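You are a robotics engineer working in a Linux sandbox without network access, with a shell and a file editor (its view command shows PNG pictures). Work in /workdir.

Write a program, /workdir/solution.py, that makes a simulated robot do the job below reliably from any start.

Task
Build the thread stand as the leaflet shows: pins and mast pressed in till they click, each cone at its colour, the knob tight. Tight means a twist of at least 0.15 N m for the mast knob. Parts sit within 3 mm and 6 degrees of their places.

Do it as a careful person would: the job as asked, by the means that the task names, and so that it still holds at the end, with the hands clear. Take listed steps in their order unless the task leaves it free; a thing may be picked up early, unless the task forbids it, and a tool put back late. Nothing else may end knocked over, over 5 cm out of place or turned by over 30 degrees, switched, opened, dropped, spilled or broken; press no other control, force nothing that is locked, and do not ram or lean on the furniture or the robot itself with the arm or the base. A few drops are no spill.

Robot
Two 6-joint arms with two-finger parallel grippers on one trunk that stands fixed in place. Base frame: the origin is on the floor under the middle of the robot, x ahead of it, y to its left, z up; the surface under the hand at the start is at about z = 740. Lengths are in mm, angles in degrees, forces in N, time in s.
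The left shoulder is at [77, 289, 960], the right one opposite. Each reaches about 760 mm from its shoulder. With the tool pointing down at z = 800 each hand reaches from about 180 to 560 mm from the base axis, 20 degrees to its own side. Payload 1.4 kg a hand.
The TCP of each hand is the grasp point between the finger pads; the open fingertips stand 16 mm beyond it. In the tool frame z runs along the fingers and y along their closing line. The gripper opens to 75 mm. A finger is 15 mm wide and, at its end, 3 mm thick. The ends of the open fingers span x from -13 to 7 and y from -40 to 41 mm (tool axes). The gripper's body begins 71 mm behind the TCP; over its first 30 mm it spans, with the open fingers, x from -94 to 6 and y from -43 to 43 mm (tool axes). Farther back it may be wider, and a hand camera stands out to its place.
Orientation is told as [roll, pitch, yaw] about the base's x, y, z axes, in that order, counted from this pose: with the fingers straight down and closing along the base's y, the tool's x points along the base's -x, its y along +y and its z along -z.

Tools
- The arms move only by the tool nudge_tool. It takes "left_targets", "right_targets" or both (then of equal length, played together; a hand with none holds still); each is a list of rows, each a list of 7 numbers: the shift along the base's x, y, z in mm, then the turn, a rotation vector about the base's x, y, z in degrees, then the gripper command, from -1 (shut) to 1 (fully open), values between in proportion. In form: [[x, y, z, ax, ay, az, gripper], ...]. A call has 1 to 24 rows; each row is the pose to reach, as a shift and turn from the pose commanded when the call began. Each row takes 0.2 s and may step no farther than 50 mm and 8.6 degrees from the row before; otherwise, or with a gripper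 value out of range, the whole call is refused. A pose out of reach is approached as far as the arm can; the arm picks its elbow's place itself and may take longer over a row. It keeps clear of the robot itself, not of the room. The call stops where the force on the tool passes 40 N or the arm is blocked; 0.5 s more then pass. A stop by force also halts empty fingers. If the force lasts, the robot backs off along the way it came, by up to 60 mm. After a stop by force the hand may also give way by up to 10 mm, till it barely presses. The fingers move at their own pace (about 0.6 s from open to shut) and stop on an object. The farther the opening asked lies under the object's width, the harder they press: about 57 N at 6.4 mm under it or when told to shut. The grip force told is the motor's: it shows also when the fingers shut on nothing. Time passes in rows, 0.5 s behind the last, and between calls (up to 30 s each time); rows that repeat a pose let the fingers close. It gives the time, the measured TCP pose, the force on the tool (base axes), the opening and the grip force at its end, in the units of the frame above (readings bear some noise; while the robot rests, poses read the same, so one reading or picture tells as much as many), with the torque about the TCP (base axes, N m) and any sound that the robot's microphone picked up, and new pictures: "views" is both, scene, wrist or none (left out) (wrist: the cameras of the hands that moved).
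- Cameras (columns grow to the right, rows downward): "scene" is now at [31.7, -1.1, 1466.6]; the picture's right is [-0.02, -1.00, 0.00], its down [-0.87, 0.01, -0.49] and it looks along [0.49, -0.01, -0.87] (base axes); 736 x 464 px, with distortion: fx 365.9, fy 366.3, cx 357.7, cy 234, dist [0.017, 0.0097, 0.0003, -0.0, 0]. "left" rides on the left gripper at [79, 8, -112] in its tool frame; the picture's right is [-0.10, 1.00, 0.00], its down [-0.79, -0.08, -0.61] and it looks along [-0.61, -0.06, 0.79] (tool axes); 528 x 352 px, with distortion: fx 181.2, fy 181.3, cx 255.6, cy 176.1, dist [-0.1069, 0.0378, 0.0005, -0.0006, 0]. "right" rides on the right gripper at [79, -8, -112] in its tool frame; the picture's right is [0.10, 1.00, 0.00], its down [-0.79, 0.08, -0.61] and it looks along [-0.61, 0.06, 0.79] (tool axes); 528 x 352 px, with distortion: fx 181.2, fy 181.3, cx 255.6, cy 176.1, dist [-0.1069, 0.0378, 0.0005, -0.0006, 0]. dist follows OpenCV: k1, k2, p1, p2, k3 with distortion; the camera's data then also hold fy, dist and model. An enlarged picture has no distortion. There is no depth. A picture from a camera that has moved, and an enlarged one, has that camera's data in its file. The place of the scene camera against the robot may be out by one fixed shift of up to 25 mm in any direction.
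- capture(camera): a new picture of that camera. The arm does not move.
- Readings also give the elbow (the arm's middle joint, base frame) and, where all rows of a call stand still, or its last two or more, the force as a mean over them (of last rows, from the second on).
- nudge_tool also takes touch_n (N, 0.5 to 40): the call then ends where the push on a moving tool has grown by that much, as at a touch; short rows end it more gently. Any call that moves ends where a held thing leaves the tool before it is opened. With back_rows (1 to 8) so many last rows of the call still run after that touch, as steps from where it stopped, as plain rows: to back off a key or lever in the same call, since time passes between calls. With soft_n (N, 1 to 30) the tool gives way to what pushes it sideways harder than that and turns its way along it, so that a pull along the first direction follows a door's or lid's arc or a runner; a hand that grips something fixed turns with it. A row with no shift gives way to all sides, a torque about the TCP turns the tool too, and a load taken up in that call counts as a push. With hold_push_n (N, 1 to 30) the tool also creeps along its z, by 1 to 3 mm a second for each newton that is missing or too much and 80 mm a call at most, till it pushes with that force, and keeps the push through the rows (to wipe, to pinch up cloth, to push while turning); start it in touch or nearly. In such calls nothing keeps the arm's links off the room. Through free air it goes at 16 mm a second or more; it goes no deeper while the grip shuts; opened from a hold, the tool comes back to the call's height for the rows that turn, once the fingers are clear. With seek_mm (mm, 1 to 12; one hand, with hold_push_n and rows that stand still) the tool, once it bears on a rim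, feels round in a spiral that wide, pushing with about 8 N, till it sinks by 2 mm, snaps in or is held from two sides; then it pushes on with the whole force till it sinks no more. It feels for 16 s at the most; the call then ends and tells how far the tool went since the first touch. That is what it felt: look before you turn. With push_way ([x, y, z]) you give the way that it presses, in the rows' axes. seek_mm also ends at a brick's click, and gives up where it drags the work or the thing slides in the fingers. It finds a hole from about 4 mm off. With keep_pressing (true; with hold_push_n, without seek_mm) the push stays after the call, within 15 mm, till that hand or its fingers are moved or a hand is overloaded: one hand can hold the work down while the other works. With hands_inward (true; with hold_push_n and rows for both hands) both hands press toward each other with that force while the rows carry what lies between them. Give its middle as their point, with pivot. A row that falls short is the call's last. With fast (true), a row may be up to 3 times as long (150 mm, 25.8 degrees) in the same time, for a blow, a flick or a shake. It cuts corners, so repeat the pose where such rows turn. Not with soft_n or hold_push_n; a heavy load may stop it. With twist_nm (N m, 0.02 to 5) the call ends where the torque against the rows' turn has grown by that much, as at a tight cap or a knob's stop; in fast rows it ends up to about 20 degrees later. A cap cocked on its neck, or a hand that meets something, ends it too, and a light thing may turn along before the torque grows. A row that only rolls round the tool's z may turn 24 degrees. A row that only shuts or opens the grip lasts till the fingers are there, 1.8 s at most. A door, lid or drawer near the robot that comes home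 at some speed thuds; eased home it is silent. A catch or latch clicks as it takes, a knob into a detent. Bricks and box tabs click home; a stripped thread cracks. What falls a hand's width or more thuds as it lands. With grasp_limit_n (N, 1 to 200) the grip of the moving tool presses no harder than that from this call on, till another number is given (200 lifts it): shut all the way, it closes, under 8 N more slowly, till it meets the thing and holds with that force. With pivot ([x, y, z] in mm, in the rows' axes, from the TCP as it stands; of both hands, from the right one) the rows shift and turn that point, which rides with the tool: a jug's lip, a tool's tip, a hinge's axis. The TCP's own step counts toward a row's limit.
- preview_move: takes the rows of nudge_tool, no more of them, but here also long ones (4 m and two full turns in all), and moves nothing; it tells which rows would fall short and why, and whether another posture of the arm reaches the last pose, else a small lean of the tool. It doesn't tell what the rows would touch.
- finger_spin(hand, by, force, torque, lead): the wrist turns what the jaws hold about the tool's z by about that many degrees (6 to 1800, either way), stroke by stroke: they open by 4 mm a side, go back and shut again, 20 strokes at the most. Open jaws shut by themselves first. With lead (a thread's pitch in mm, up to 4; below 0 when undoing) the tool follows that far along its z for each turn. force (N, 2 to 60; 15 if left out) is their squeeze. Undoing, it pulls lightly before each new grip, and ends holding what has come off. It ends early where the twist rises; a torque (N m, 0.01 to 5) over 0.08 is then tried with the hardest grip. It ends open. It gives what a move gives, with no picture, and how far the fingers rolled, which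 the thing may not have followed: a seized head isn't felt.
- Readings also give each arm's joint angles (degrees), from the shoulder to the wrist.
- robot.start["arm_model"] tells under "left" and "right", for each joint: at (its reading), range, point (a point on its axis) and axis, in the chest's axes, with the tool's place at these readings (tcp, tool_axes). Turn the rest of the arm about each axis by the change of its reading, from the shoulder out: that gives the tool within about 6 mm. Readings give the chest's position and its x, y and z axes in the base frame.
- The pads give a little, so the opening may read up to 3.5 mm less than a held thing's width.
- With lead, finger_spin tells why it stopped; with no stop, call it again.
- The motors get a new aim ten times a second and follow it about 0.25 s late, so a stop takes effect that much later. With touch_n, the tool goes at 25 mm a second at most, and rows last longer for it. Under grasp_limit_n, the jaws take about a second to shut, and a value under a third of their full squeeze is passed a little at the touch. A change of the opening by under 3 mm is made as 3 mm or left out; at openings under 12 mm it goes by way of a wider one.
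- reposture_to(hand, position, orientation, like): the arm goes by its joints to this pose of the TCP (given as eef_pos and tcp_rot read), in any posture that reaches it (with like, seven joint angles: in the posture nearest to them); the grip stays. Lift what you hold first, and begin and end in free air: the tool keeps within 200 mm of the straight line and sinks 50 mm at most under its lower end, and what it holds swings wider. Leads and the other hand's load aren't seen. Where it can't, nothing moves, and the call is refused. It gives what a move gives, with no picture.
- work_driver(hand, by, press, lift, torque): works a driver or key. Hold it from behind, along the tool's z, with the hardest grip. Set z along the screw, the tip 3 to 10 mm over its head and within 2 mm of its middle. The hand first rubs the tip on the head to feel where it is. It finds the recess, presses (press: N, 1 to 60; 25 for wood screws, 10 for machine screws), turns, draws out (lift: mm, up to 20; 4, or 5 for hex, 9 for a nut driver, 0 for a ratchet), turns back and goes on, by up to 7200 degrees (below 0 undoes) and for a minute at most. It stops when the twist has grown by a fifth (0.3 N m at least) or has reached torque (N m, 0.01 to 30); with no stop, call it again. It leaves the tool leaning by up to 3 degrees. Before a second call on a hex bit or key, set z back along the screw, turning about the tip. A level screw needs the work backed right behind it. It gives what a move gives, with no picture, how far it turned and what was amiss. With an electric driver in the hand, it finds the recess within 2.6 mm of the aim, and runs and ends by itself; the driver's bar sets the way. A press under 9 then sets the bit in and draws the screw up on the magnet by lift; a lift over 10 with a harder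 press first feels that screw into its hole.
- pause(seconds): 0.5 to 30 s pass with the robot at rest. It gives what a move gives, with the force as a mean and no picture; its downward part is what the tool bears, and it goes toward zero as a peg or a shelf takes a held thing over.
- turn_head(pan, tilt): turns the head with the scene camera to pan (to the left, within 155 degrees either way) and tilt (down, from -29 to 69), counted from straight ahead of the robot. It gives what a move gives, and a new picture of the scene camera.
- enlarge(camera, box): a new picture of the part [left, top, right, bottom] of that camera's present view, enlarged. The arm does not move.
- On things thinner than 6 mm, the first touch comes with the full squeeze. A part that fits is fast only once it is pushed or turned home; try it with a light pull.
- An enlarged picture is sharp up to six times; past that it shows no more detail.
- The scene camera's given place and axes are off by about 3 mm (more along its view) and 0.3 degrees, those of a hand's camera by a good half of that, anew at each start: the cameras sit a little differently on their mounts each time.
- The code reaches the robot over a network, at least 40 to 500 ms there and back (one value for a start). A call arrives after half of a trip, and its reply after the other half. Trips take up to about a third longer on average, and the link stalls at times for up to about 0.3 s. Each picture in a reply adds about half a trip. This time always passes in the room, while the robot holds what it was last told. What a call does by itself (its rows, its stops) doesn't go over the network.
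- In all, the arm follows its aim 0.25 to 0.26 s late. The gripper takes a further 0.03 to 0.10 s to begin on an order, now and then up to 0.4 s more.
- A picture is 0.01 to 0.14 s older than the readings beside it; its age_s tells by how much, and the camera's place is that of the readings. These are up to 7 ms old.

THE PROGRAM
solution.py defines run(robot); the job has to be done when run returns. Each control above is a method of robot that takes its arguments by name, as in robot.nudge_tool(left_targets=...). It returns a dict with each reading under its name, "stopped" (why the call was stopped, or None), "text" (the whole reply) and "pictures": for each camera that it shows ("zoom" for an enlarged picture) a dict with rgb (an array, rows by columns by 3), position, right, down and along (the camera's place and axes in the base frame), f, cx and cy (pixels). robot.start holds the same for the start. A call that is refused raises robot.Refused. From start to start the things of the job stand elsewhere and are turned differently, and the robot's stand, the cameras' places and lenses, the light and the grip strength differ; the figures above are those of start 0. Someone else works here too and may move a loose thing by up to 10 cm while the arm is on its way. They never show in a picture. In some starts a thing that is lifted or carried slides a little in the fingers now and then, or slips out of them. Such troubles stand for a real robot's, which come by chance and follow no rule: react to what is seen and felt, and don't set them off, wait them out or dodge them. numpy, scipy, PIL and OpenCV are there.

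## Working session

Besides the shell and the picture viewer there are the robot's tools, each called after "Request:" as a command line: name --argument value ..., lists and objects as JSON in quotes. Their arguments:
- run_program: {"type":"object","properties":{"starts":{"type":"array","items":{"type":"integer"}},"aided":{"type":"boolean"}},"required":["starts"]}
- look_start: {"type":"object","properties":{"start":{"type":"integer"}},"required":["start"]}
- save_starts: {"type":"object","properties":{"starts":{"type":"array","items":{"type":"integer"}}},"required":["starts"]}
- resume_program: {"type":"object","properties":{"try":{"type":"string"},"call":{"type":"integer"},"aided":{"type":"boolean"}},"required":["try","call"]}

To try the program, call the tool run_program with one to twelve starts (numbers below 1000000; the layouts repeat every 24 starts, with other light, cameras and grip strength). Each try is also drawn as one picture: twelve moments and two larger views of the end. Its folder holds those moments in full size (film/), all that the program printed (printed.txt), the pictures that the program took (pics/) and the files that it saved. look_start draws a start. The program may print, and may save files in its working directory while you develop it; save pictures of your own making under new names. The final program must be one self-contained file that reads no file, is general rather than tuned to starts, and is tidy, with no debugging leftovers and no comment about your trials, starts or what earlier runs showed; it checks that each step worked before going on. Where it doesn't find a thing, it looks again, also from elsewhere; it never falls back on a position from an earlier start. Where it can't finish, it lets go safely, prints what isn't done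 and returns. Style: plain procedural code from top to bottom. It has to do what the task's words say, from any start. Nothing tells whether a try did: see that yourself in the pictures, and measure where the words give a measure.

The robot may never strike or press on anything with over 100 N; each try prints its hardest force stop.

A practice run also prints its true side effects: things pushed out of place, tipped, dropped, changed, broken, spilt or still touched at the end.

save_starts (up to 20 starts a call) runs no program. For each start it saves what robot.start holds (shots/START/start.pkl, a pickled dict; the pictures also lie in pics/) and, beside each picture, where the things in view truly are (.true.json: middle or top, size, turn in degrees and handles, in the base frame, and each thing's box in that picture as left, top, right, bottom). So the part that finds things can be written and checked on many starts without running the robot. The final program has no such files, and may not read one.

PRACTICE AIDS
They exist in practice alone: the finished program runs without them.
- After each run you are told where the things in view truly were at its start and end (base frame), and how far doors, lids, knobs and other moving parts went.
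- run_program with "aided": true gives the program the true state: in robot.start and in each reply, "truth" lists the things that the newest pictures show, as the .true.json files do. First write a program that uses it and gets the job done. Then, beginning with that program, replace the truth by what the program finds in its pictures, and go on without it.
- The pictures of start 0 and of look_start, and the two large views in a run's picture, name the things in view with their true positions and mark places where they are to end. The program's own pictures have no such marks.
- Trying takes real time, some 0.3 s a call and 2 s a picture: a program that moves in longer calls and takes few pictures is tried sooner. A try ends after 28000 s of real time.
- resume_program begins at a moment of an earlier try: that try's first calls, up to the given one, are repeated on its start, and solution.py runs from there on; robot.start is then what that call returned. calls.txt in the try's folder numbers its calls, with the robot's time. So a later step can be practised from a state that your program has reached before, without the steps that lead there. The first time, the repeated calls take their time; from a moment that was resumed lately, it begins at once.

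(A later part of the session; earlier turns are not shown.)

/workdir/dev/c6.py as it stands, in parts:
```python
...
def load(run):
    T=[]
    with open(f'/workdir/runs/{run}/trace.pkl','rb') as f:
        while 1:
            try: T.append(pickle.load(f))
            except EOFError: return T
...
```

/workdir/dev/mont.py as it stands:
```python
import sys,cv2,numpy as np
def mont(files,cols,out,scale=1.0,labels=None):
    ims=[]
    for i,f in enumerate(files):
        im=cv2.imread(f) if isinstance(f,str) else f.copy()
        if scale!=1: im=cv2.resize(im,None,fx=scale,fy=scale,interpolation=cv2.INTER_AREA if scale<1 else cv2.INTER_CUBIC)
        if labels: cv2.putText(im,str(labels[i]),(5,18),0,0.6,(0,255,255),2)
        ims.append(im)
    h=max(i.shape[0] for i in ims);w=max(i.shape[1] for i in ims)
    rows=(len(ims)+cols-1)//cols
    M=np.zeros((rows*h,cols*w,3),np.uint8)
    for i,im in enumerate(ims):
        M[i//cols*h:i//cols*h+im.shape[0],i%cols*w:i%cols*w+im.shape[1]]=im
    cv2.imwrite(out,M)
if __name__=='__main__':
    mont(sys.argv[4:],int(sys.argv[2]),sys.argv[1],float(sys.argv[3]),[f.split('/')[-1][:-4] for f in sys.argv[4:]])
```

Request:
run_program --starts '[196,200,202,180,181,182,183,184,185,186]'

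```text
start 196: the program ran to its end; ended at 1653 s after 961 calls; force stops 0; side effects: none; picture: runs/038_start196/film.png
truly, at the start (base frame, mm): felt disc middle [430.0, 285.0, 761.0], turned -90.0 degrees; cone holder middle [283.0, -449.0, 751.0], turned 164.0 degrees; yellow overlock cone middle [530.0, 321.0, 793.0], turned -180.0 degrees; felt disc middle [430.0, 200.0, 761.0], turned -90.0 degrees; cone holder middle [309.0, -122.0, 766.0], turned -63.0 degrees; green overlock cone middle [595.0, 311.0, 793.0], turned -102.0 degrees; felt disc middle [345.0, 285.0, 761.0], turned -90.0 degrees; cone holder middle [348.0, -240.0, 766.0], turned -120.0 degrees; red overlock cone middle [521.0, 168.0, 793.0], turned 81.0 degrees; felt disc middle [345.0, 200.0, 761.0], turned -90.0 degrees; cone holder middle [409.0, -385.0, 766.0], turned -139.0 degrees; blue overlock cone middle [721.0, 234.0, 758.0], turned 100.0 degrees; thread guide bar middle [370.0, -30.0, 763.0], turned -90.0 degrees; spool pin middle [595.0, -253.0, 792.0], turned -90.0 degrees; spool pin middle [595.0, -298.0, 792.0], turned -90.0 degrees; spool pin middle [595.0, -343.0, 792.0], turned -90.0 degrees
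truly, at the end (base frame, mm): felt disc middle [541.0, 82.0, 771.0], turned -114.0 degrees; cone holder middle [539.0, -162.0, 789.0], turned -141.0 degrees; yellow overlock cone middle [539.0, 84.0, 816.0], turned 137.0 degrees; felt disc middle [540.0, -91.0, 771.0], turned -101.0 degrees; cone holder middle [540.0, 83.0, 789.0], turned -11.0 degrees; green overlock cone middle [540.0, 11.0, 816.0], turned -132.0 degrees; felt disc middle [540.0, 12.0, 771.0], turned -42.0 degrees; cone holder middle [541.0, 12.0, 789.0], turned -134.0 degrees; red overlock cone middle [539.0, -91.0, 816.0], turned 52.0 degrees; felt disc middle [539.0, -162.0, 771.0], turned -115.0 degrees; cone holder middle [540.0, -92.0, 789.0], turned -24.0 degrees; blue overlock cone middle [540.0, -162.0, 816.0], turned 37.0 degrees; thread guide bar middle [540.0, -40.0, 921.0], turned -91.0 degrees; spool pin middle [540.0, -162.0, 798.0], turned -67.0 degrees; guide mast middle [540.0, -40.0, 846.0], turned -90.0 degrees; mast knob middle [540.0, -40.0, 935.0], turned -166.0 degrees
Trying again: the left hand was stopped on its way: stopped in row 6 (left hand): the held thing left the tool; the commanded pose is now the measured one.
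The thread stand is built.

start 200: the program ran to its end; ended at 1346 s after 905 calls; force stops 0; side effects: none; picture: runs/038_start200/film.png
truly, at the start (base frame, mm): felt disc middle [430.0, 235.0, 761.0], turned -90.0 degrees; cone holder middle [441.0, -107.0, 766.0], turned -94.0 degrees; yellow overlock cone middle [515.0, 235.0, 793.0], turned -90.0 degrees; felt disc middle [430.0, 150.0, 761.0], turned -90.0 degrees; cone holder middle [305.0, -122.0, 766.0], turned -55.0 degrees; green overlock cone middle [600.0, 235.0, 793.0], turned -90.0 degrees; felt disc middle [345.0, 235.0, 761.0], turned -90.0 degrees; cone holder middle [269.0, -377.0, 751.0], turned -88.0 degrees; red overlock cone middle [515.0, 150.0, 793.0], turned -90.0 degrees; felt disc middle [345.0, 150.0, 761.0], turned -90.0 degrees; cone holder middle [364.0, -283.0, 766.0], turned -30.0 degrees; blue overlock cone middle [615.0, 157.0, 793.0], turned 20.0 degrees; thread guide bar middle [370.0, -80.0, 763.0], turned -90.0 degrees; spool pin middle [595.0, -303.0, 792.0], turned -90.0 degrees; spool pin middle [595.0, -348.0, 792.0], turned -90.0 degrees; spool pin middle [595.0, -393.0, 792.0], turned -90.0 degrees
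truly, at the end (base frame, mm): felt disc middle [541.0, 33.0, 771.0], turned -104.0 degrees; cone holder middle [540.0, 32.0, 789.0], turned -65.0 degrees; yellow overlock cone middle [539.0, 33.0, 816.0], turned -120.0 degrees; felt disc middle [540.0, -141.0, 771.0], turned -166.0 degrees; cone holder middle [539.0, -142.0, 789.0], turned -98.0 degrees; green overlock cone middle [540.0, -36.0, 816.0], turned -120.0 degrees; felt disc middle [541.0, -38.0, 771.0], turned -117.0 degrees; cone holder middle [540.0, -212.0, 789.0], turned 83.0 degrees; red overlock cone middle [539.0, -141.0, 816.0], turned -120.0 degrees; felt disc middle [540.0, -212.0, 771.0], turned -104.0 degrees; cone holder middle [540.0, -38.0, 789.0], turned 15.0 degrees; blue overlock cone middle [541.0, -212.0, 816.0], turned 19.0 degrees; thread guide bar middle [540.0, -90.0, 921.0], turned 90.0 degrees; spool pin middle [540.0, 32.0, 799.0], turned -60.0 degrees; guide mast middle [540.0, -90.0, 846.0], turned -90.0 degrees; mast knob middle [540.0, -90.0, 935.0], turned 3.0 degrees
The thread stand is built.

start 202: the program ran to its end; ended at 1539 s after 1006 calls; force stops 0; side effects: none; picture: runs/038_start202/film.png
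truly, at the start (base frame, mm): felt disc middle [380.0, 435.0, 761.0], turned -90.0 degrees; cone holder middle [599.0, -279.0, 755.0], turned -76.0 degrees; yellow overlock cone middle [465.0, 435.0, 793.0], turned -90.0 degrees; felt disc middle [380.0, 350.0, 761.0], turned -90.0 degrees; cone holder middle [338.0, -114.0, 766.0], turned -132.0 degrees; green overlock cone middle [533.0, 451.0, 793.0], turned 5.0 degrees; felt disc middle [295.0, 435.0, 761.0], turned -90.0 degrees; cone holder middle [354.0, 215.0, 766.0], turned 90.0 degrees; red overlock cone middle [465.0, 350.0, 793.0], turned -90.0 degrees; felt disc middle [295.0, 350.0, 761.0], turned -90.0 degrees; cone holder middle [415.0, -166.0, 766.0], turned 1.0 degrees; blue overlock cone middle [535.0, 313.0, 793.0], turned 106.0 degrees; thread guide bar middle [320.0, 120.0, 763.0], turned -90.0 degrees; spool pin middle [545.0, -103.0, 792.0], turned -90.0 degrees; spool pin middle [545.0, -148.0, 792.0], turned -90.0 degrees; spool pin middle [545.0, -193.0, 792.0], turned -90.0 degrees
truly, at the end (base frame, mm): felt disc middle [491.0, 232.0, 771.0], turned -150.0 degrees; yellow overlock cone middle [491.0, 234.0, 816.0], turned 164.0 degrees; felt disc middle [491.0, -12.0, 771.0], turned -151.0 degrees; cone holder middle [490.0, -12.0, 789.0], turned -118.0 degrees; green overlock cone middle [489.0, 162.0, 816.0], turned -41.0 degrees; felt disc middle [490.0, 59.0, 771.0], turned 165.0 degrees; cone holder middle [490.0, 232.0, 789.0], turned 74.0 degrees; red overlock cone middle [489.0, 58.0, 816.0], turned -150.0 degrees; felt disc middle [491.0, 162.0, 771.0], turned 168.0 degrees; cone holder middle [490.0, 161.0, 789.0], turned 57.0 degrees; blue overlock cone middle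 [490.0, -10.0, 816.0], turned 62.0 degrees; thread guide bar middle [490.0, 110.0, 921.0], turned -89.0 degrees; guide mast middle [490.0, 110.0, 846.0], turned -89.0 degrees; mast knob middle [490.0, 110.0, 935.0], turned 72.0 degrees; yellow t-shirt middle [517.0, -496.0, 766.0], its own corners (two of the hem, then the upper outer ends) [[535.0, -504.0, 741.0], [501.0, -446.0, 741.0], [479.0, -409.0, 745.0], [583.0, -569.0, 741.0]], the middle of its top edge [517.0, -381.0, 741.0], 24% lying open
Trying again: the cone is not where it was.
The thread stand is built.

start 180: the program ran to its end; ended at 1544 s after 888 calls; force stops 0; side effects: none; picture: runs/038_start180/film.png
truly, at the start (base frame, mm): felt disc middle [380.0, 235.0, 761.0], turned -90.0 degrees; cone holder middle [376.0, -420.0, 766.0], turned 84.0 degrees; yellow overlock cone middle [467.0, 268.0, 793.0], turned 42.0 degrees; felt disc middle [380.0, 150.0, 761.0], turned -90.0 degrees; cone holder middle [588.0, -478.0, 755.0], turned 25.0 degrees; green overlock cone middle [550.0, 269.0, 793.0], turned 69.0 degrees; felt disc middle [295.0, 235.0, 761.0], turned -90.0 degrees; cone holder middle [262.0, -199.0, 766.0], turned 71.0 degrees; red overlock cone middle [499.0, 113.0, 793.0], turned -168.0 degrees; felt disc middle [295.0, 150.0, 761.0], turned -90.0 degrees; cone holder middle [255.0, -94.0, 766.0], turned -31.0 degrees; blue overlock cone middle [642.0, 217.0, 782.0], turned 20.0 degrees; thread guide bar middle [320.0, -80.0, 763.0], turned -90.0 degrees; spool pin middle [545.0, -303.0, 792.0], turned -90.0 degrees; spool pin middle [545.0, -348.0, 792.0], turned -90.0 degrees; spool pin middle [545.0, -393.0, 792.0], turned -90.0 degrees
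truly, at the end (base frame, mm): felt disc middle [491.0, -38.0, 771.0], turned -135.0 degrees; yellow overlock cone middle [491.0, 32.0, 816.0], turned -3.0 degrees; felt disc middle [491.0, -212.0, 771.0], turned -101.0 degrees; green overlock cone middle [490.0, -37.0, 816.0], turned 24.0 degrees; felt disc middle [491.0, 32.0, 771.0], turned -91.0 degrees; cone holder middle [490.0, -142.0, 789.0], turned 11.0 degrees; red overlock cone middle [489.0, -142.0, 816.0], turned 146.0 degrees; felt disc middle [491.0, -142.0, 771.0], turned -105.0 degrees; cone holder middle [491.0, 32.0, 789.0], turned -66.0 degrees; blue overlock cone middle [490.0, -211.0, 816.0], turned -26.0 degrees; thread guide bar middle [491.0, -90.0, 921.0], turned -90.0 degrees; spool pin middle [491.0, 32.0, 798.0], turned -45.0 degrees; guide mast middle [490.0, -90.0, 846.0], turned -90.0 degrees; mast knob middle [490.0, -90.0, 935.0], turned 53.0 degrees; yellow t-shirt middle [517.0, -696.0, 766.0], its own corners (two of the hem, then the upper outer ends) [[535.0, -704.0, 741.0], [501.0, -646.0, 741.0], [479.0, -609.0, 745.0], [583.0, -769.0, 741.0]], the middle of its top edge [516.0, -581.0, 741.0], 24% lying open
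Trying again: the holder is not where it was.
The thread stand is built.

start 181: the program ran to its end; ended at 1307 s after 880 calls; force stops 0; side effects: none; picture: runs/038_start181/film.png
truly, at the start (base frame, mm): felt disc middle [330.0, 385.0, 761.0], turned -90.0 degrees; cone holder middle [375.0, -168.0, 766.0], turned -86.0 degrees; yellow overlock cone middle [425.0, 403.0, 793.0], turned 90.0 degrees; felt disc middle [330.0, 300.0, 761.0], turned -90.0 degrees; cone holder middle [298.0, -116.0, 766.0], turned -33.0 degrees; green overlock cone middle [541.0, 420.0, 793.0], turned -57.0 degrees; felt disc middle [245.0, 385.0, 761.0], turned -90.0 degrees; cone holder middle [334.0, -267.0, 766.0], turned 99.0 degrees; red overlock cone middle [415.0, 300.0, 793.0], turned -90.0 degrees; felt disc middle [245.0, 300.0, 761.0], turned -90.0 degrees; cone holder middle [387.0, -229.0, 766.0], turned 3.0 degrees; blue overlock cone middle [512.0, 278.0, 793.0], turned -163.0 degrees; thread guide bar middle [270.0, 70.0, 763.0], turned -90.0 degrees; spool pin middle [495.0, -152.0, 792.0], turned -90.0 degrees; spool pin middle [495.0, -197.0, 792.0], turned -90.0 degrees; spool pin middle [495.0, -242.0, 792.0], turned -90.0 degrees
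truly, at the end (base frame, mm): felt disc middle [441.0, -62.0, 771.0], turned -164.0 degrees; cone holder middle [440.0, 9.0, 789.0], turned -40.0 degrees; yellow overlock cone middle [439.0, 183.0, 816.0], turned 30.0 degrees; felt disc middle [441.0, 8.0, 771.0], turned -135.0 degrees; cone holder middle [440.0, 182.0, 789.0], turned 26.0 degrees; green overlock cone middle [440.0, 112.0, 816.0], turned -117.0 degrees; felt disc middle [440.0, 113.0, 771.0], turned -180.0 degrees; cone holder middle [440.0, -62.0, 789.0], turned 111.0 degrees; red overlock cone middle [441.0, 9.0, 816.0], turned -135.0 degrees; felt disc middle [440.0, 182.0, 771.0], turned -67.0 degrees; cone holder middle [440.0, 112.0, 789.0], turned 36.0 degrees; blue overlock cone middle [439.0, -61.0, 816.0], turned 153.0 degrees; thread guide bar middle [440.0, 60.0, 921.0], turned -90.0 degrees; spool pin middle [439.0, 182.0, 798.0], turned -61.0 degrees; spool pin middle [440.0, -62.0, 798.0], turned -76.0 degrees; guide mast middle [440.0, 60.0, 846.0], turned -90.0 degrees
The thread stand is built.

start 182: the program ran to its end; ended at 2049 s after 1118 calls; force stops 0; side effects: none; picture: runs/038_start182/film.png
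truly, at the start (base frame, mm): felt disc middle [380.0, 435.0, 761.0], turned -90.0 degrees; cone holder middle [448.0, -301.0, 751.0], turned -2.0 degrees; yellow overlock cone middle [465.0, 435.0, 793.0], turned -90.0 degrees; felt disc middle [380.0, 350.0, 761.0], turned -90.0 degrees; cone holder middle [379.0, -262.0, 766.0], turned 107.0 degrees; green overlock cone middle [552.0, 418.0, 793.0], turned 3.0 degrees; felt disc middle [295.0, 435.0, 761.0], turned -90.0 degrees; cone holder middle [229.0, 180.0, 755.0], turned -134.0 degrees; red overlock cone middle [485.0, 312.0, 793.0], turned -76.0 degrees; felt disc middle [295.0, 350.0, 761.0], turned -90.0 degrees; cone holder middle [333.0, -143.0, 766.0], turned -121.0 degrees; blue overlock cone middle [626.0, 366.0, 782.0], turned 13.0 degrees; thread guide bar middle [320.0, 120.0, 763.0], turned -90.0 degrees; spool pin middle [545.0, -103.0, 792.0], turned -90.0 degrees; spool pin middle [545.0, -148.0, 792.0], turned -90.0 degrees; spool pin middle [545.0, -193.0, 792.0], turned -90.0 degrees
truly, at the end (base frame, mm): felt disc middle [491.0, 58.0, 771.0], turned -150.0 degrees; cone holder middle [490.0, -12.0, 789.0], turned 97.0 degrees; yellow overlock cone middle [490.0, 230.0, 816.0], turned -151.0 degrees; felt disc middle [491.0, -11.0, 771.0], turned -165.0 degrees; cone holder middle [490.0, 58.0, 789.0], turned 149.0 degrees; green overlock cone middle [489.0, 162.0, 816.0], turned 5.0 degrees; felt disc middle [491.0, 162.0, 771.0], turned 165.0 degrees; cone holder middle [490.0, 162.0, 789.0], turned 93.0 degrees; red overlock cone middle [488.0, 58.0, 816.0], turned -166.0 degrees; felt disc middle [490.0, 232.0, 771.0], turned 165.0 degrees; cone holder middle [489.0,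 232.0, 789.0], turned -16.0 degrees; blue overlock cone middle [490.0, -11.0, 816.0], turned -14.0 degrees; thread guide bar middle [490.0, 110.0, 921.0], turned -90.0 degrees; guide mast middle [490.0, 110.0, 846.0], turned -90.0 degrees; mast knob middle [490.0, 110.0, 935.0], turned -84.0 degrees; yellow t-shirt middle [517.0, -496.0, 765.0], its own corners (two of the hem, then the upper outer ends) [[535.0, -504.0, 741.0], [501.0, -446.0, 741.0], [480.0, -410.0, 742.0], [583.0, -569.0, 741.0]], the middle of its top edge [516.0, -375.0, 742.0], 24% lying open
Trying again: the cone is not between the fingers.
Trying again: the knob does not go into its place.
The thread stand is built.

start 183: the program ran to its end; ended at 1429 s after 861 calls; force stops 0; side effects: none; picture: runs/038_start183/film.png
truly, at the start (base frame, mm): felt disc middle [380.0, 235.0, 761.0], turned -90.0 degrees; cone holder middle [335.0, -484.0, 755.0], turned 130.0 degrees; yellow overlock cone middle [465.0, 235.0, 793.0], turned -90.0 degrees; felt disc middle [380.0, 150.0, 761.0], turned -90.0 degrees; cone holder middle [316.0, -324.0, 766.0], turned 106.0 degrees; green overlock cone middle [668.0, 235.0, 758.0], turned 89.0 degrees; felt disc middle [295.0, 235.0, 761.0], turned -90.0 degrees; cone holder middle [572.0, -505.0, 751.0], turned -1.0 degrees; red overlock cone middle [465.0, 150.0, 793.0], turned -90.0 degrees; felt disc middle [295.0, 150.0, 761.0], turned -90.0 degrees; cone holder middle [385.0, -460.0, 766.0], turned 47.0 degrees; blue overlock cone middle [551.0, 126.0, 793.0], turned 149.0 degrees; thread guide bar middle [320.0, -80.0, 763.0], turned -90.0 degrees; spool pin middle [545.0, -303.0, 792.0], turned -90.0 degrees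; spool pin middle [545.0, -348.0, 792.0], turned -90.0 degrees; spool pin middle [545.0, -393.0, 792.0], turned -90.0 degrees
truly, at the end (base frame, mm): felt disc middle [491.0, -38.0, 771.0], turned -134.0 degrees; yellow overlock cone middle [491.0, 33.0, 816.0], turned -103.0 degrees; felt disc middle [490.0, -213.0, 771.0], turned -90.0 degrees; cone holder middle [490.0, -143.0, 789.0], turned 89.0 degrees; green overlock cone middle [491.0, -37.0, 816.0], turned 23.0 degrees; felt disc middle [490.0, 31.0, 771.0], turned -77.0 degrees; red overlock cone middle [490.0, -144.0, 816.0], turned -120.0 degrees; felt disc middle [491.0, -142.0, 771.0], turned -104.0 degrees; blue overlock cone middle [490.0, -213.0, 816.0], turned 119.0 degrees; thread guide bar middle [489.0, -90.0, 921.0], turned -90.0 degrees; spool pin middle [490.0, 32.0, 798.0], turned -45.0 degrees; guide mast middle [490.0, -90.0, 846.0], turned -90.0 degrees; mast knob middle [490.0, -90.0, 935.0], turned -155.0 degrees; yellow t-shirt middle [517.0, -696.0, 766.0], its own corners (two of the hem, then the upper outer ends) [[535.0, -704.0, 741.0], [501.0, -646.0, 741.0], [479.0, -609.0, 745.0], [583.0, -769.0, 741.0]], the middle of its top edge [516.0, -581.0, 741.0], 24% lying open
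The thread stand is built.

start 184: the program ran to its end; ended at 1505 s after 927 calls; force stops 0; side effects: none; picture: runs/038_start184/film.png
truly, at the start (base frame, mm): felt disc middle [430.0, 235.0, 761.0], turned -90.0 degrees; cone holder middle [455.0, -22.0, 766.0], turned -121.0 degrees; yellow overlock cone middle [515.0, 235.0, 793.0], turned -90.0 degrees; felt disc middle [430.0, 150.0, 761.0], turned -90.0 degrees; cone holder middle [320.0, -154.0, 766.0], turned -86.0 degrees; green overlock cone middle [604.0, 271.0, 793.0], turned -7.0 degrees; felt disc middle [345.0, 235.0, 761.0], turned -90.0 degrees; cone holder middle [396.0, -407.0, 766.0], turned -42.0 degrees; red overlock cone middle [515.0, 150.0, 793.0], turned -90.0 degrees; felt disc middle [345.0, 150.0, 761.0], turned -90.0 degrees; cone holder middle [306.0, -106.0, 766.0], turned 13.0 degrees; blue overlock cone middle [697.0, 179.0, 782.0], turned -106.0 degrees; thread guide bar middle [370.0, -80.0, 763.0], turned -90.0 degrees; spool pin middle [595.0, -303.0, 792.0], turned -90.0 degrees; spool pin middle [595.0, -348.0, 792.0], turned -90.0 degrees; spool pin middle [595.0, -393.0, 792.0], turned -90.0 degrees
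truly, at the end (base frame, mm): felt disc middle [541.0, 32.0, 771.0], turned -119.0 degrees; cone holder middle [541.0, 32.0, 789.0], turned -144.0 degrees; yellow overlock cone middle [540.0, 33.0, 816.0], turned -119.0 degrees; felt disc middle [540.0, -141.0, 771.0], turned -165.0 degrees; cone holder middle [541.0, -38.0, 789.0], turned -101.0 degrees; green overlock cone middle [687.0, -57.0, 786.0], turned -72.0 degrees; felt disc middle [541.0, -37.0, 771.0], turned -110.0 degrees; red overlock cone middle [541.0, -142.0, 816.0], turned -120.0 degrees; felt disc middle [540.0, -211.0, 771.0], turned -104.0 degrees; cone holder middle [541.0, -142.0, 789.0], turned 147.0 degrees; blue overlock cone middle [540.0, -211.0, 816.0], turned -136.0 degrees; thread guide bar middle [540.0, -90.0, 921.0], turned 89.0 degrees; spool pin middle [540.0, -38.0, 798.0], turned -59.0 degrees; guide mast middle [540.0, -90.0, 846.0], turned -91.0 degrees; mast knob middle [540.0, -90.0, 935.0], turned -33.0 degrees; yellow t-shirt middle [567.0, -696.0, 766.0], its own corners (two of the hem, then the upper outer ends) [[585.0, -704.0, 741.0], [551.0, -646.0, 741.0], [529.0, -609.0, 745.0], [633.0, -769.0, 741.0]], the middle of its top edge [566.0, -581.0, 741.0], 24% lying open
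Trying again: the right hand was stopped on its way: stopped in row 3 (right hand): the held thing left the tool; the commanded pose is now the measured one.
Stopped: the green cone is no longer in its place. Not done: last check.

start 185: the program ran to its end; ended at 1889 s after 961 calls; force stops 0; side effects: none; picture: runs/038_start185/film.png
truly, at the start (base frame, mm): felt disc middle [380.0, 285.0, 761.0], turned -90.0 degrees; cone holder middle [452.0, -380.0, 766.0], turned -48.0 degrees; yellow overlock cone middle [483.0, 300.0, 793.0], turned -87.0 degrees; felt disc middle [380.0, 200.0, 761.0], turned -90.0 degrees; cone holder middle [343.0, -454.0, 751.0], turned -162.0 degrees; green overlock cone middle [622.0, 384.0, 758.0], turned -37.0 degrees; felt disc middle [295.0, 285.0, 761.0], turned -90.0 degrees; cone holder middle [395.0, -344.0, 766.0], turned -82.0 degrees; red overlock cone middle [465.0, 200.0, 793.0], turned -90.0 degrees; felt disc middle [295.0, 200.0, 761.0], turned -90.0 degrees; cone holder middle [263.0, -408.0, 766.0], turned 129.0 degrees; blue overlock cone middle [593.0, 237.0, 793.0], turned 84.0 degrees; thread guide bar middle [320.0, -30.0, 763.0], turned -90.0 degrees; spool pin middle [545.0, -253.0, 792.0], turned -90.0 degrees; spool pin middle [545.0, -298.0, 792.0], turned -90.0 degrees; spool pin middle [545.0, -343.0, 792.0], turned -90.0 degrees
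truly, at the end (base frame, mm): felt disc middle [490.0, 13.0, 771.0], turned -136.0 degrees; cone holder middle [490.0, 83.0, 789.0], turned -27.0 degrees; yellow overlock cone middle [490.0, 84.0, 816.0], turned -131.0 degrees; felt disc middle [491.0, -92.0, 771.0], turned -119.0 degrees; green overlock cone middle [489.0, 11.0, 816.0], turned -93.0 degrees; felt disc middle [490.0, 83.0, 771.0], turned -106.0 degrees; red overlock cone middle [490.0, -90.0, 816.0], turned -120.0 degrees; felt disc middle [490.0, -162.0, 771.0], turned -123.0 degrees; cone holder middle [490.0, -162.0, 789.0], turned -126.0 degrees; blue overlock cone middle [490.0, -161.0, 816.0], turned 23.0 degrees; thread guide bar middle [490.0, -40.0, 921.0], turned -90.0 degrees; spool pin middle [490.0, 12.0, 798.0], turned -45.0 degrees; guide mast middle [490.0, -40.0, 846.0], turned -90.0 degrees; mast knob middle [490.0, -40.0, 935.0], turned -60.0 degrees; yellow t-shirt middle [517.0, -646.0, 766.0], its own corners (two of the hem, then the upper outer ends) [[535.0, -654.0, 741.0], [501.0, -596.0, 741.0], [479.0, -559.0, 745.0], [583.0, -719.0, 741.0]], the middle of its top edge [516.0, -531.0, 741.0], 24% lying open
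Trying again: the holder is not where it was.
The thread stand is built.

start 186: the program ran to its end; ended at 1401 s after 855 calls; force stops 0; side effects: none; picture: runs/038_start186/film.png
truly, at the start (base frame, mm): felt disc middle [380.0, 285.0, 761.0], turned -90.0 degrees; cone holder middle [438.0, -412.0, 766.0], turned -70.0 degrees; yellow overlock cone middle [499.0, 295.0, 793.0], turned 176.0 degrees; felt disc middle [380.0, 200.0, 761.0], turned -90.0 degrees; cone holder middle [387.0, -107.0, 766.0], turned -146.0 degrees; green overlock cone middle [624.0, 274.0, 782.0], turned 156.0 degrees; felt disc middle [295.0, 285.0, 761.0], turned -90.0 degrees; cone holder middle [453.0, -258.0, 766.0], turned 41.0 degrees; red overlock cone middle [491.0, 214.0, 793.0], turned -132.0 degrees; felt disc middle [295.0, 200.0, 761.0], turned -90.0 degrees; cone holder middle [221.0, -239.0, 751.0], turned -68.0 degrees; blue overlock cone middle [571.0, 85.0, 793.0], turned -82.0 degrees; thread guide bar middle [320.0, -30.0, 763.0], turned -90.0 degrees; spool pin middle [545.0, -253.0, 792.0], turned -90.0 degrees; spool pin middle [545.0, -298.0, 792.0], turned -90.0 degrees; spool pin middle [545.0, -343.0, 792.0], turned -90.0 degrees
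truly, at the end (base frame, mm): felt disc middle [490.0, 13.0, 771.0], turned -135.0 degrees; cone holder middle [490.0, -92.0, 789.0], turned -41.0 degrees; yellow overlock cone middle [490.0, 83.0, 816.0], turned 131.0 degrees; felt disc middle [491.0, -92.0, 771.0], turned -105.0 degrees; cone holder middle [490.0, 82.0, 789.0], turned -116.0 degrees; green overlock cone middle [490.0, 13.0, 816.0], turned 141.0 degrees; felt disc middle [491.0, 82.0, 771.0], turned -15.0 degrees; cone holder middle [490.0, 12.0, 789.0], turned 88.0 degrees; red overlock cone middle [491.0, -91.0, 816.0], turned -177.0 degrees; felt disc middle [490.0, -162.0, 771.0], turned -120.0 degrees; cone holder middle [490.0, -161.0, 789.0], turned -114.0 degrees; blue overlock cone middle [490.0, -160.0, 816.0], turned -127.0 degrees; thread guide bar middle [490.0, -40.0, 921.0], turned -90.0 degrees; spool pin middle [490.0, 12.0, 798.0], turned -45.0 degrees; guide mast middle [490.0, -40.0, 846.0], turned -90.0 degrees; mast knob middle [490.0, -40.0, 935.0], turned 167.0 degrees
Trying again: the right hand was stopped on its way: stopped in row 12 (right hand): the held thing left the tool; the commanded pose is now the measured one.
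The thread stand is built.
```

```bash
cd /workdir/runs && cmp ../solution.py ../dev/final_038.py && python3 - <<'E'
import glob,json,cv2,numpy as np,sys
sys.path.insert(0,'/workdir/dev')
from mont import mont
ims=[];labs=[]
for s in (196,200,202,180,181,182,183,184,185,186):
    fs=[f for f in sorted(glob.glob(f'038_start{s}/pics/*_zoom.png'),key=lambda f:int(f.split('/')[-1].split('_')[0]))]
    hs=[(f,json.load(open(f[:-4]+'.json'))) for f in fs[-14:]]
    hs=[(f,c) for f,c in hs if c['position'][2]>1400]
    f,c=min(hs[-6:],key=lambda e:e[1]['f'])
    ims.append(cv2.imread(f)); labs.append(f'{s} {f.split("/")[-1][:4]}')
mont(ims,4,'/tmp/end.png',.62,labs)
fs=[f for f in sorted(glob.glob('038_start184/pics/*_zoom.png'),key=lambda f:int(f.split('/')[-1].split('_')[0])) if (c:=json.load(open(f[:-4]+'.json')))['position'][2]>1400 and c['f']<700]
mont([cv2.imread(f)[20:260,180:560] for f in fs[-15:]],5,'/tmp/o184.png',1.0,[f.split('/')[-1][:3] for f in fs[-15:]])
E
```

```text
(no output)
```

View /tmp/end.png

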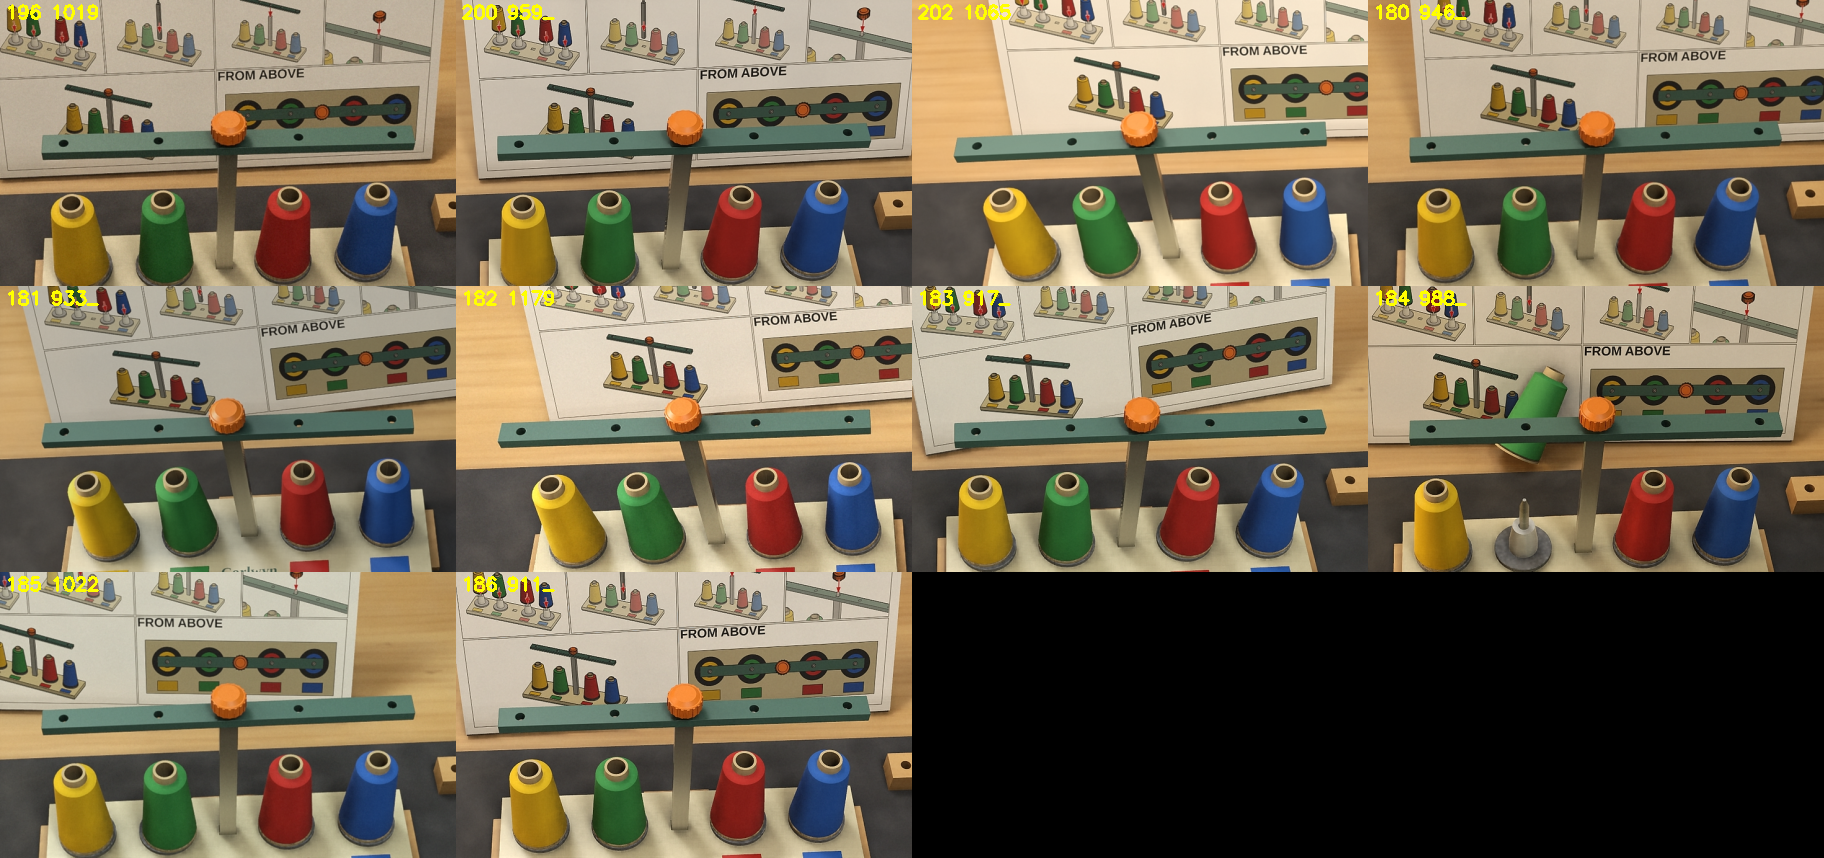

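View /tmp/o184.png

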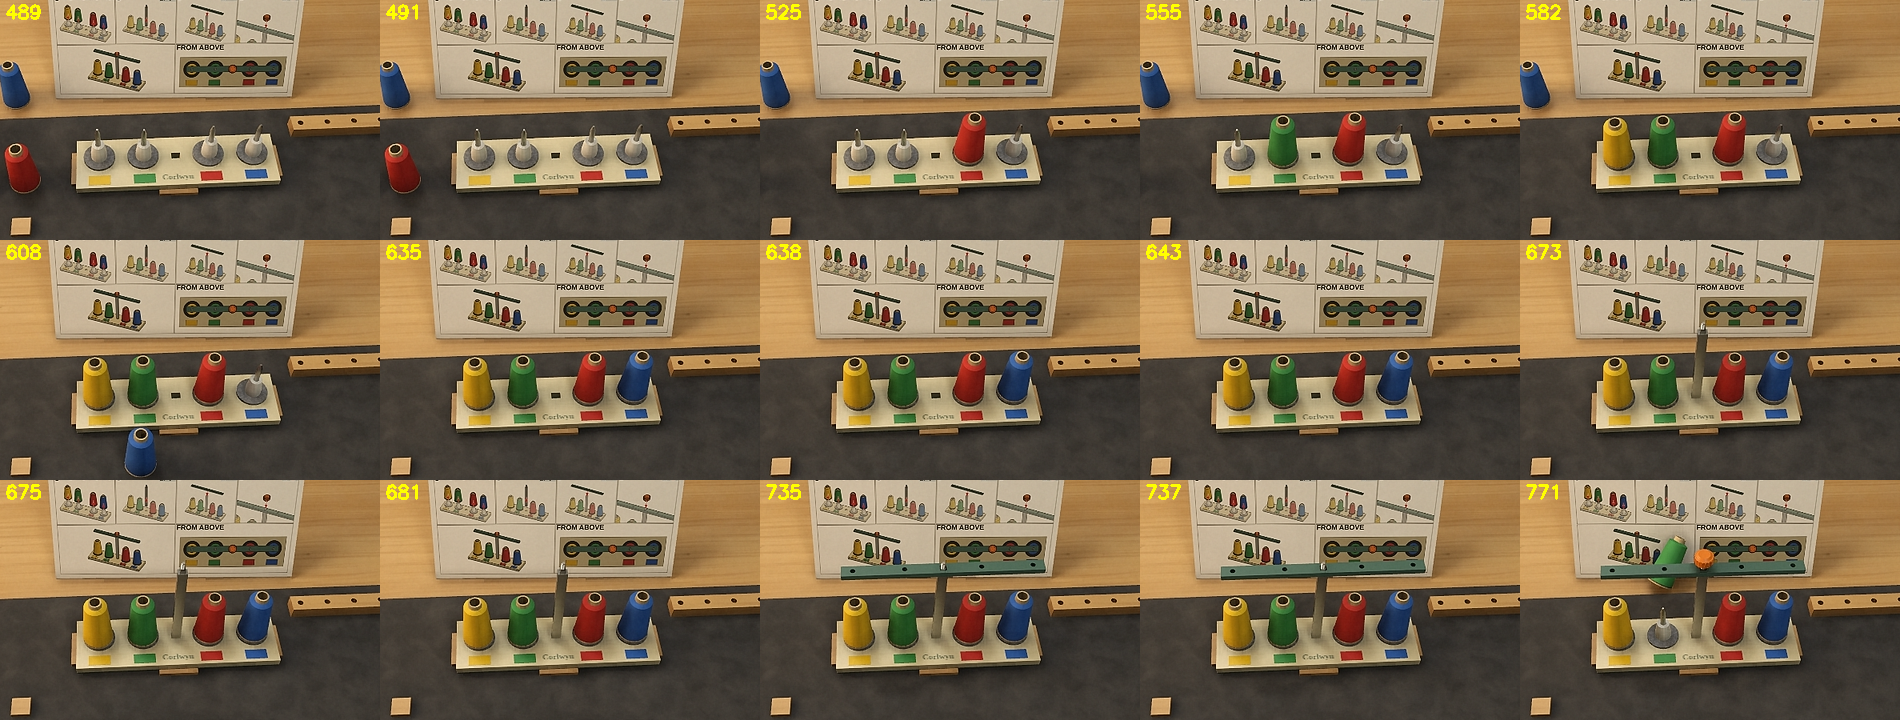

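```bash
cd /workdir && cmp solution.py dev/final_038.py && echo identical && python3 -c "import ast;ast.parse(open('solution.py').read());print('parses')" && wc -l solution.py && grep -nE "open\(|truth|imread|imwrite|pickle|np\.load|np\.save" solution.py | head
```

```text
identical
parses
2495 solution.py
```

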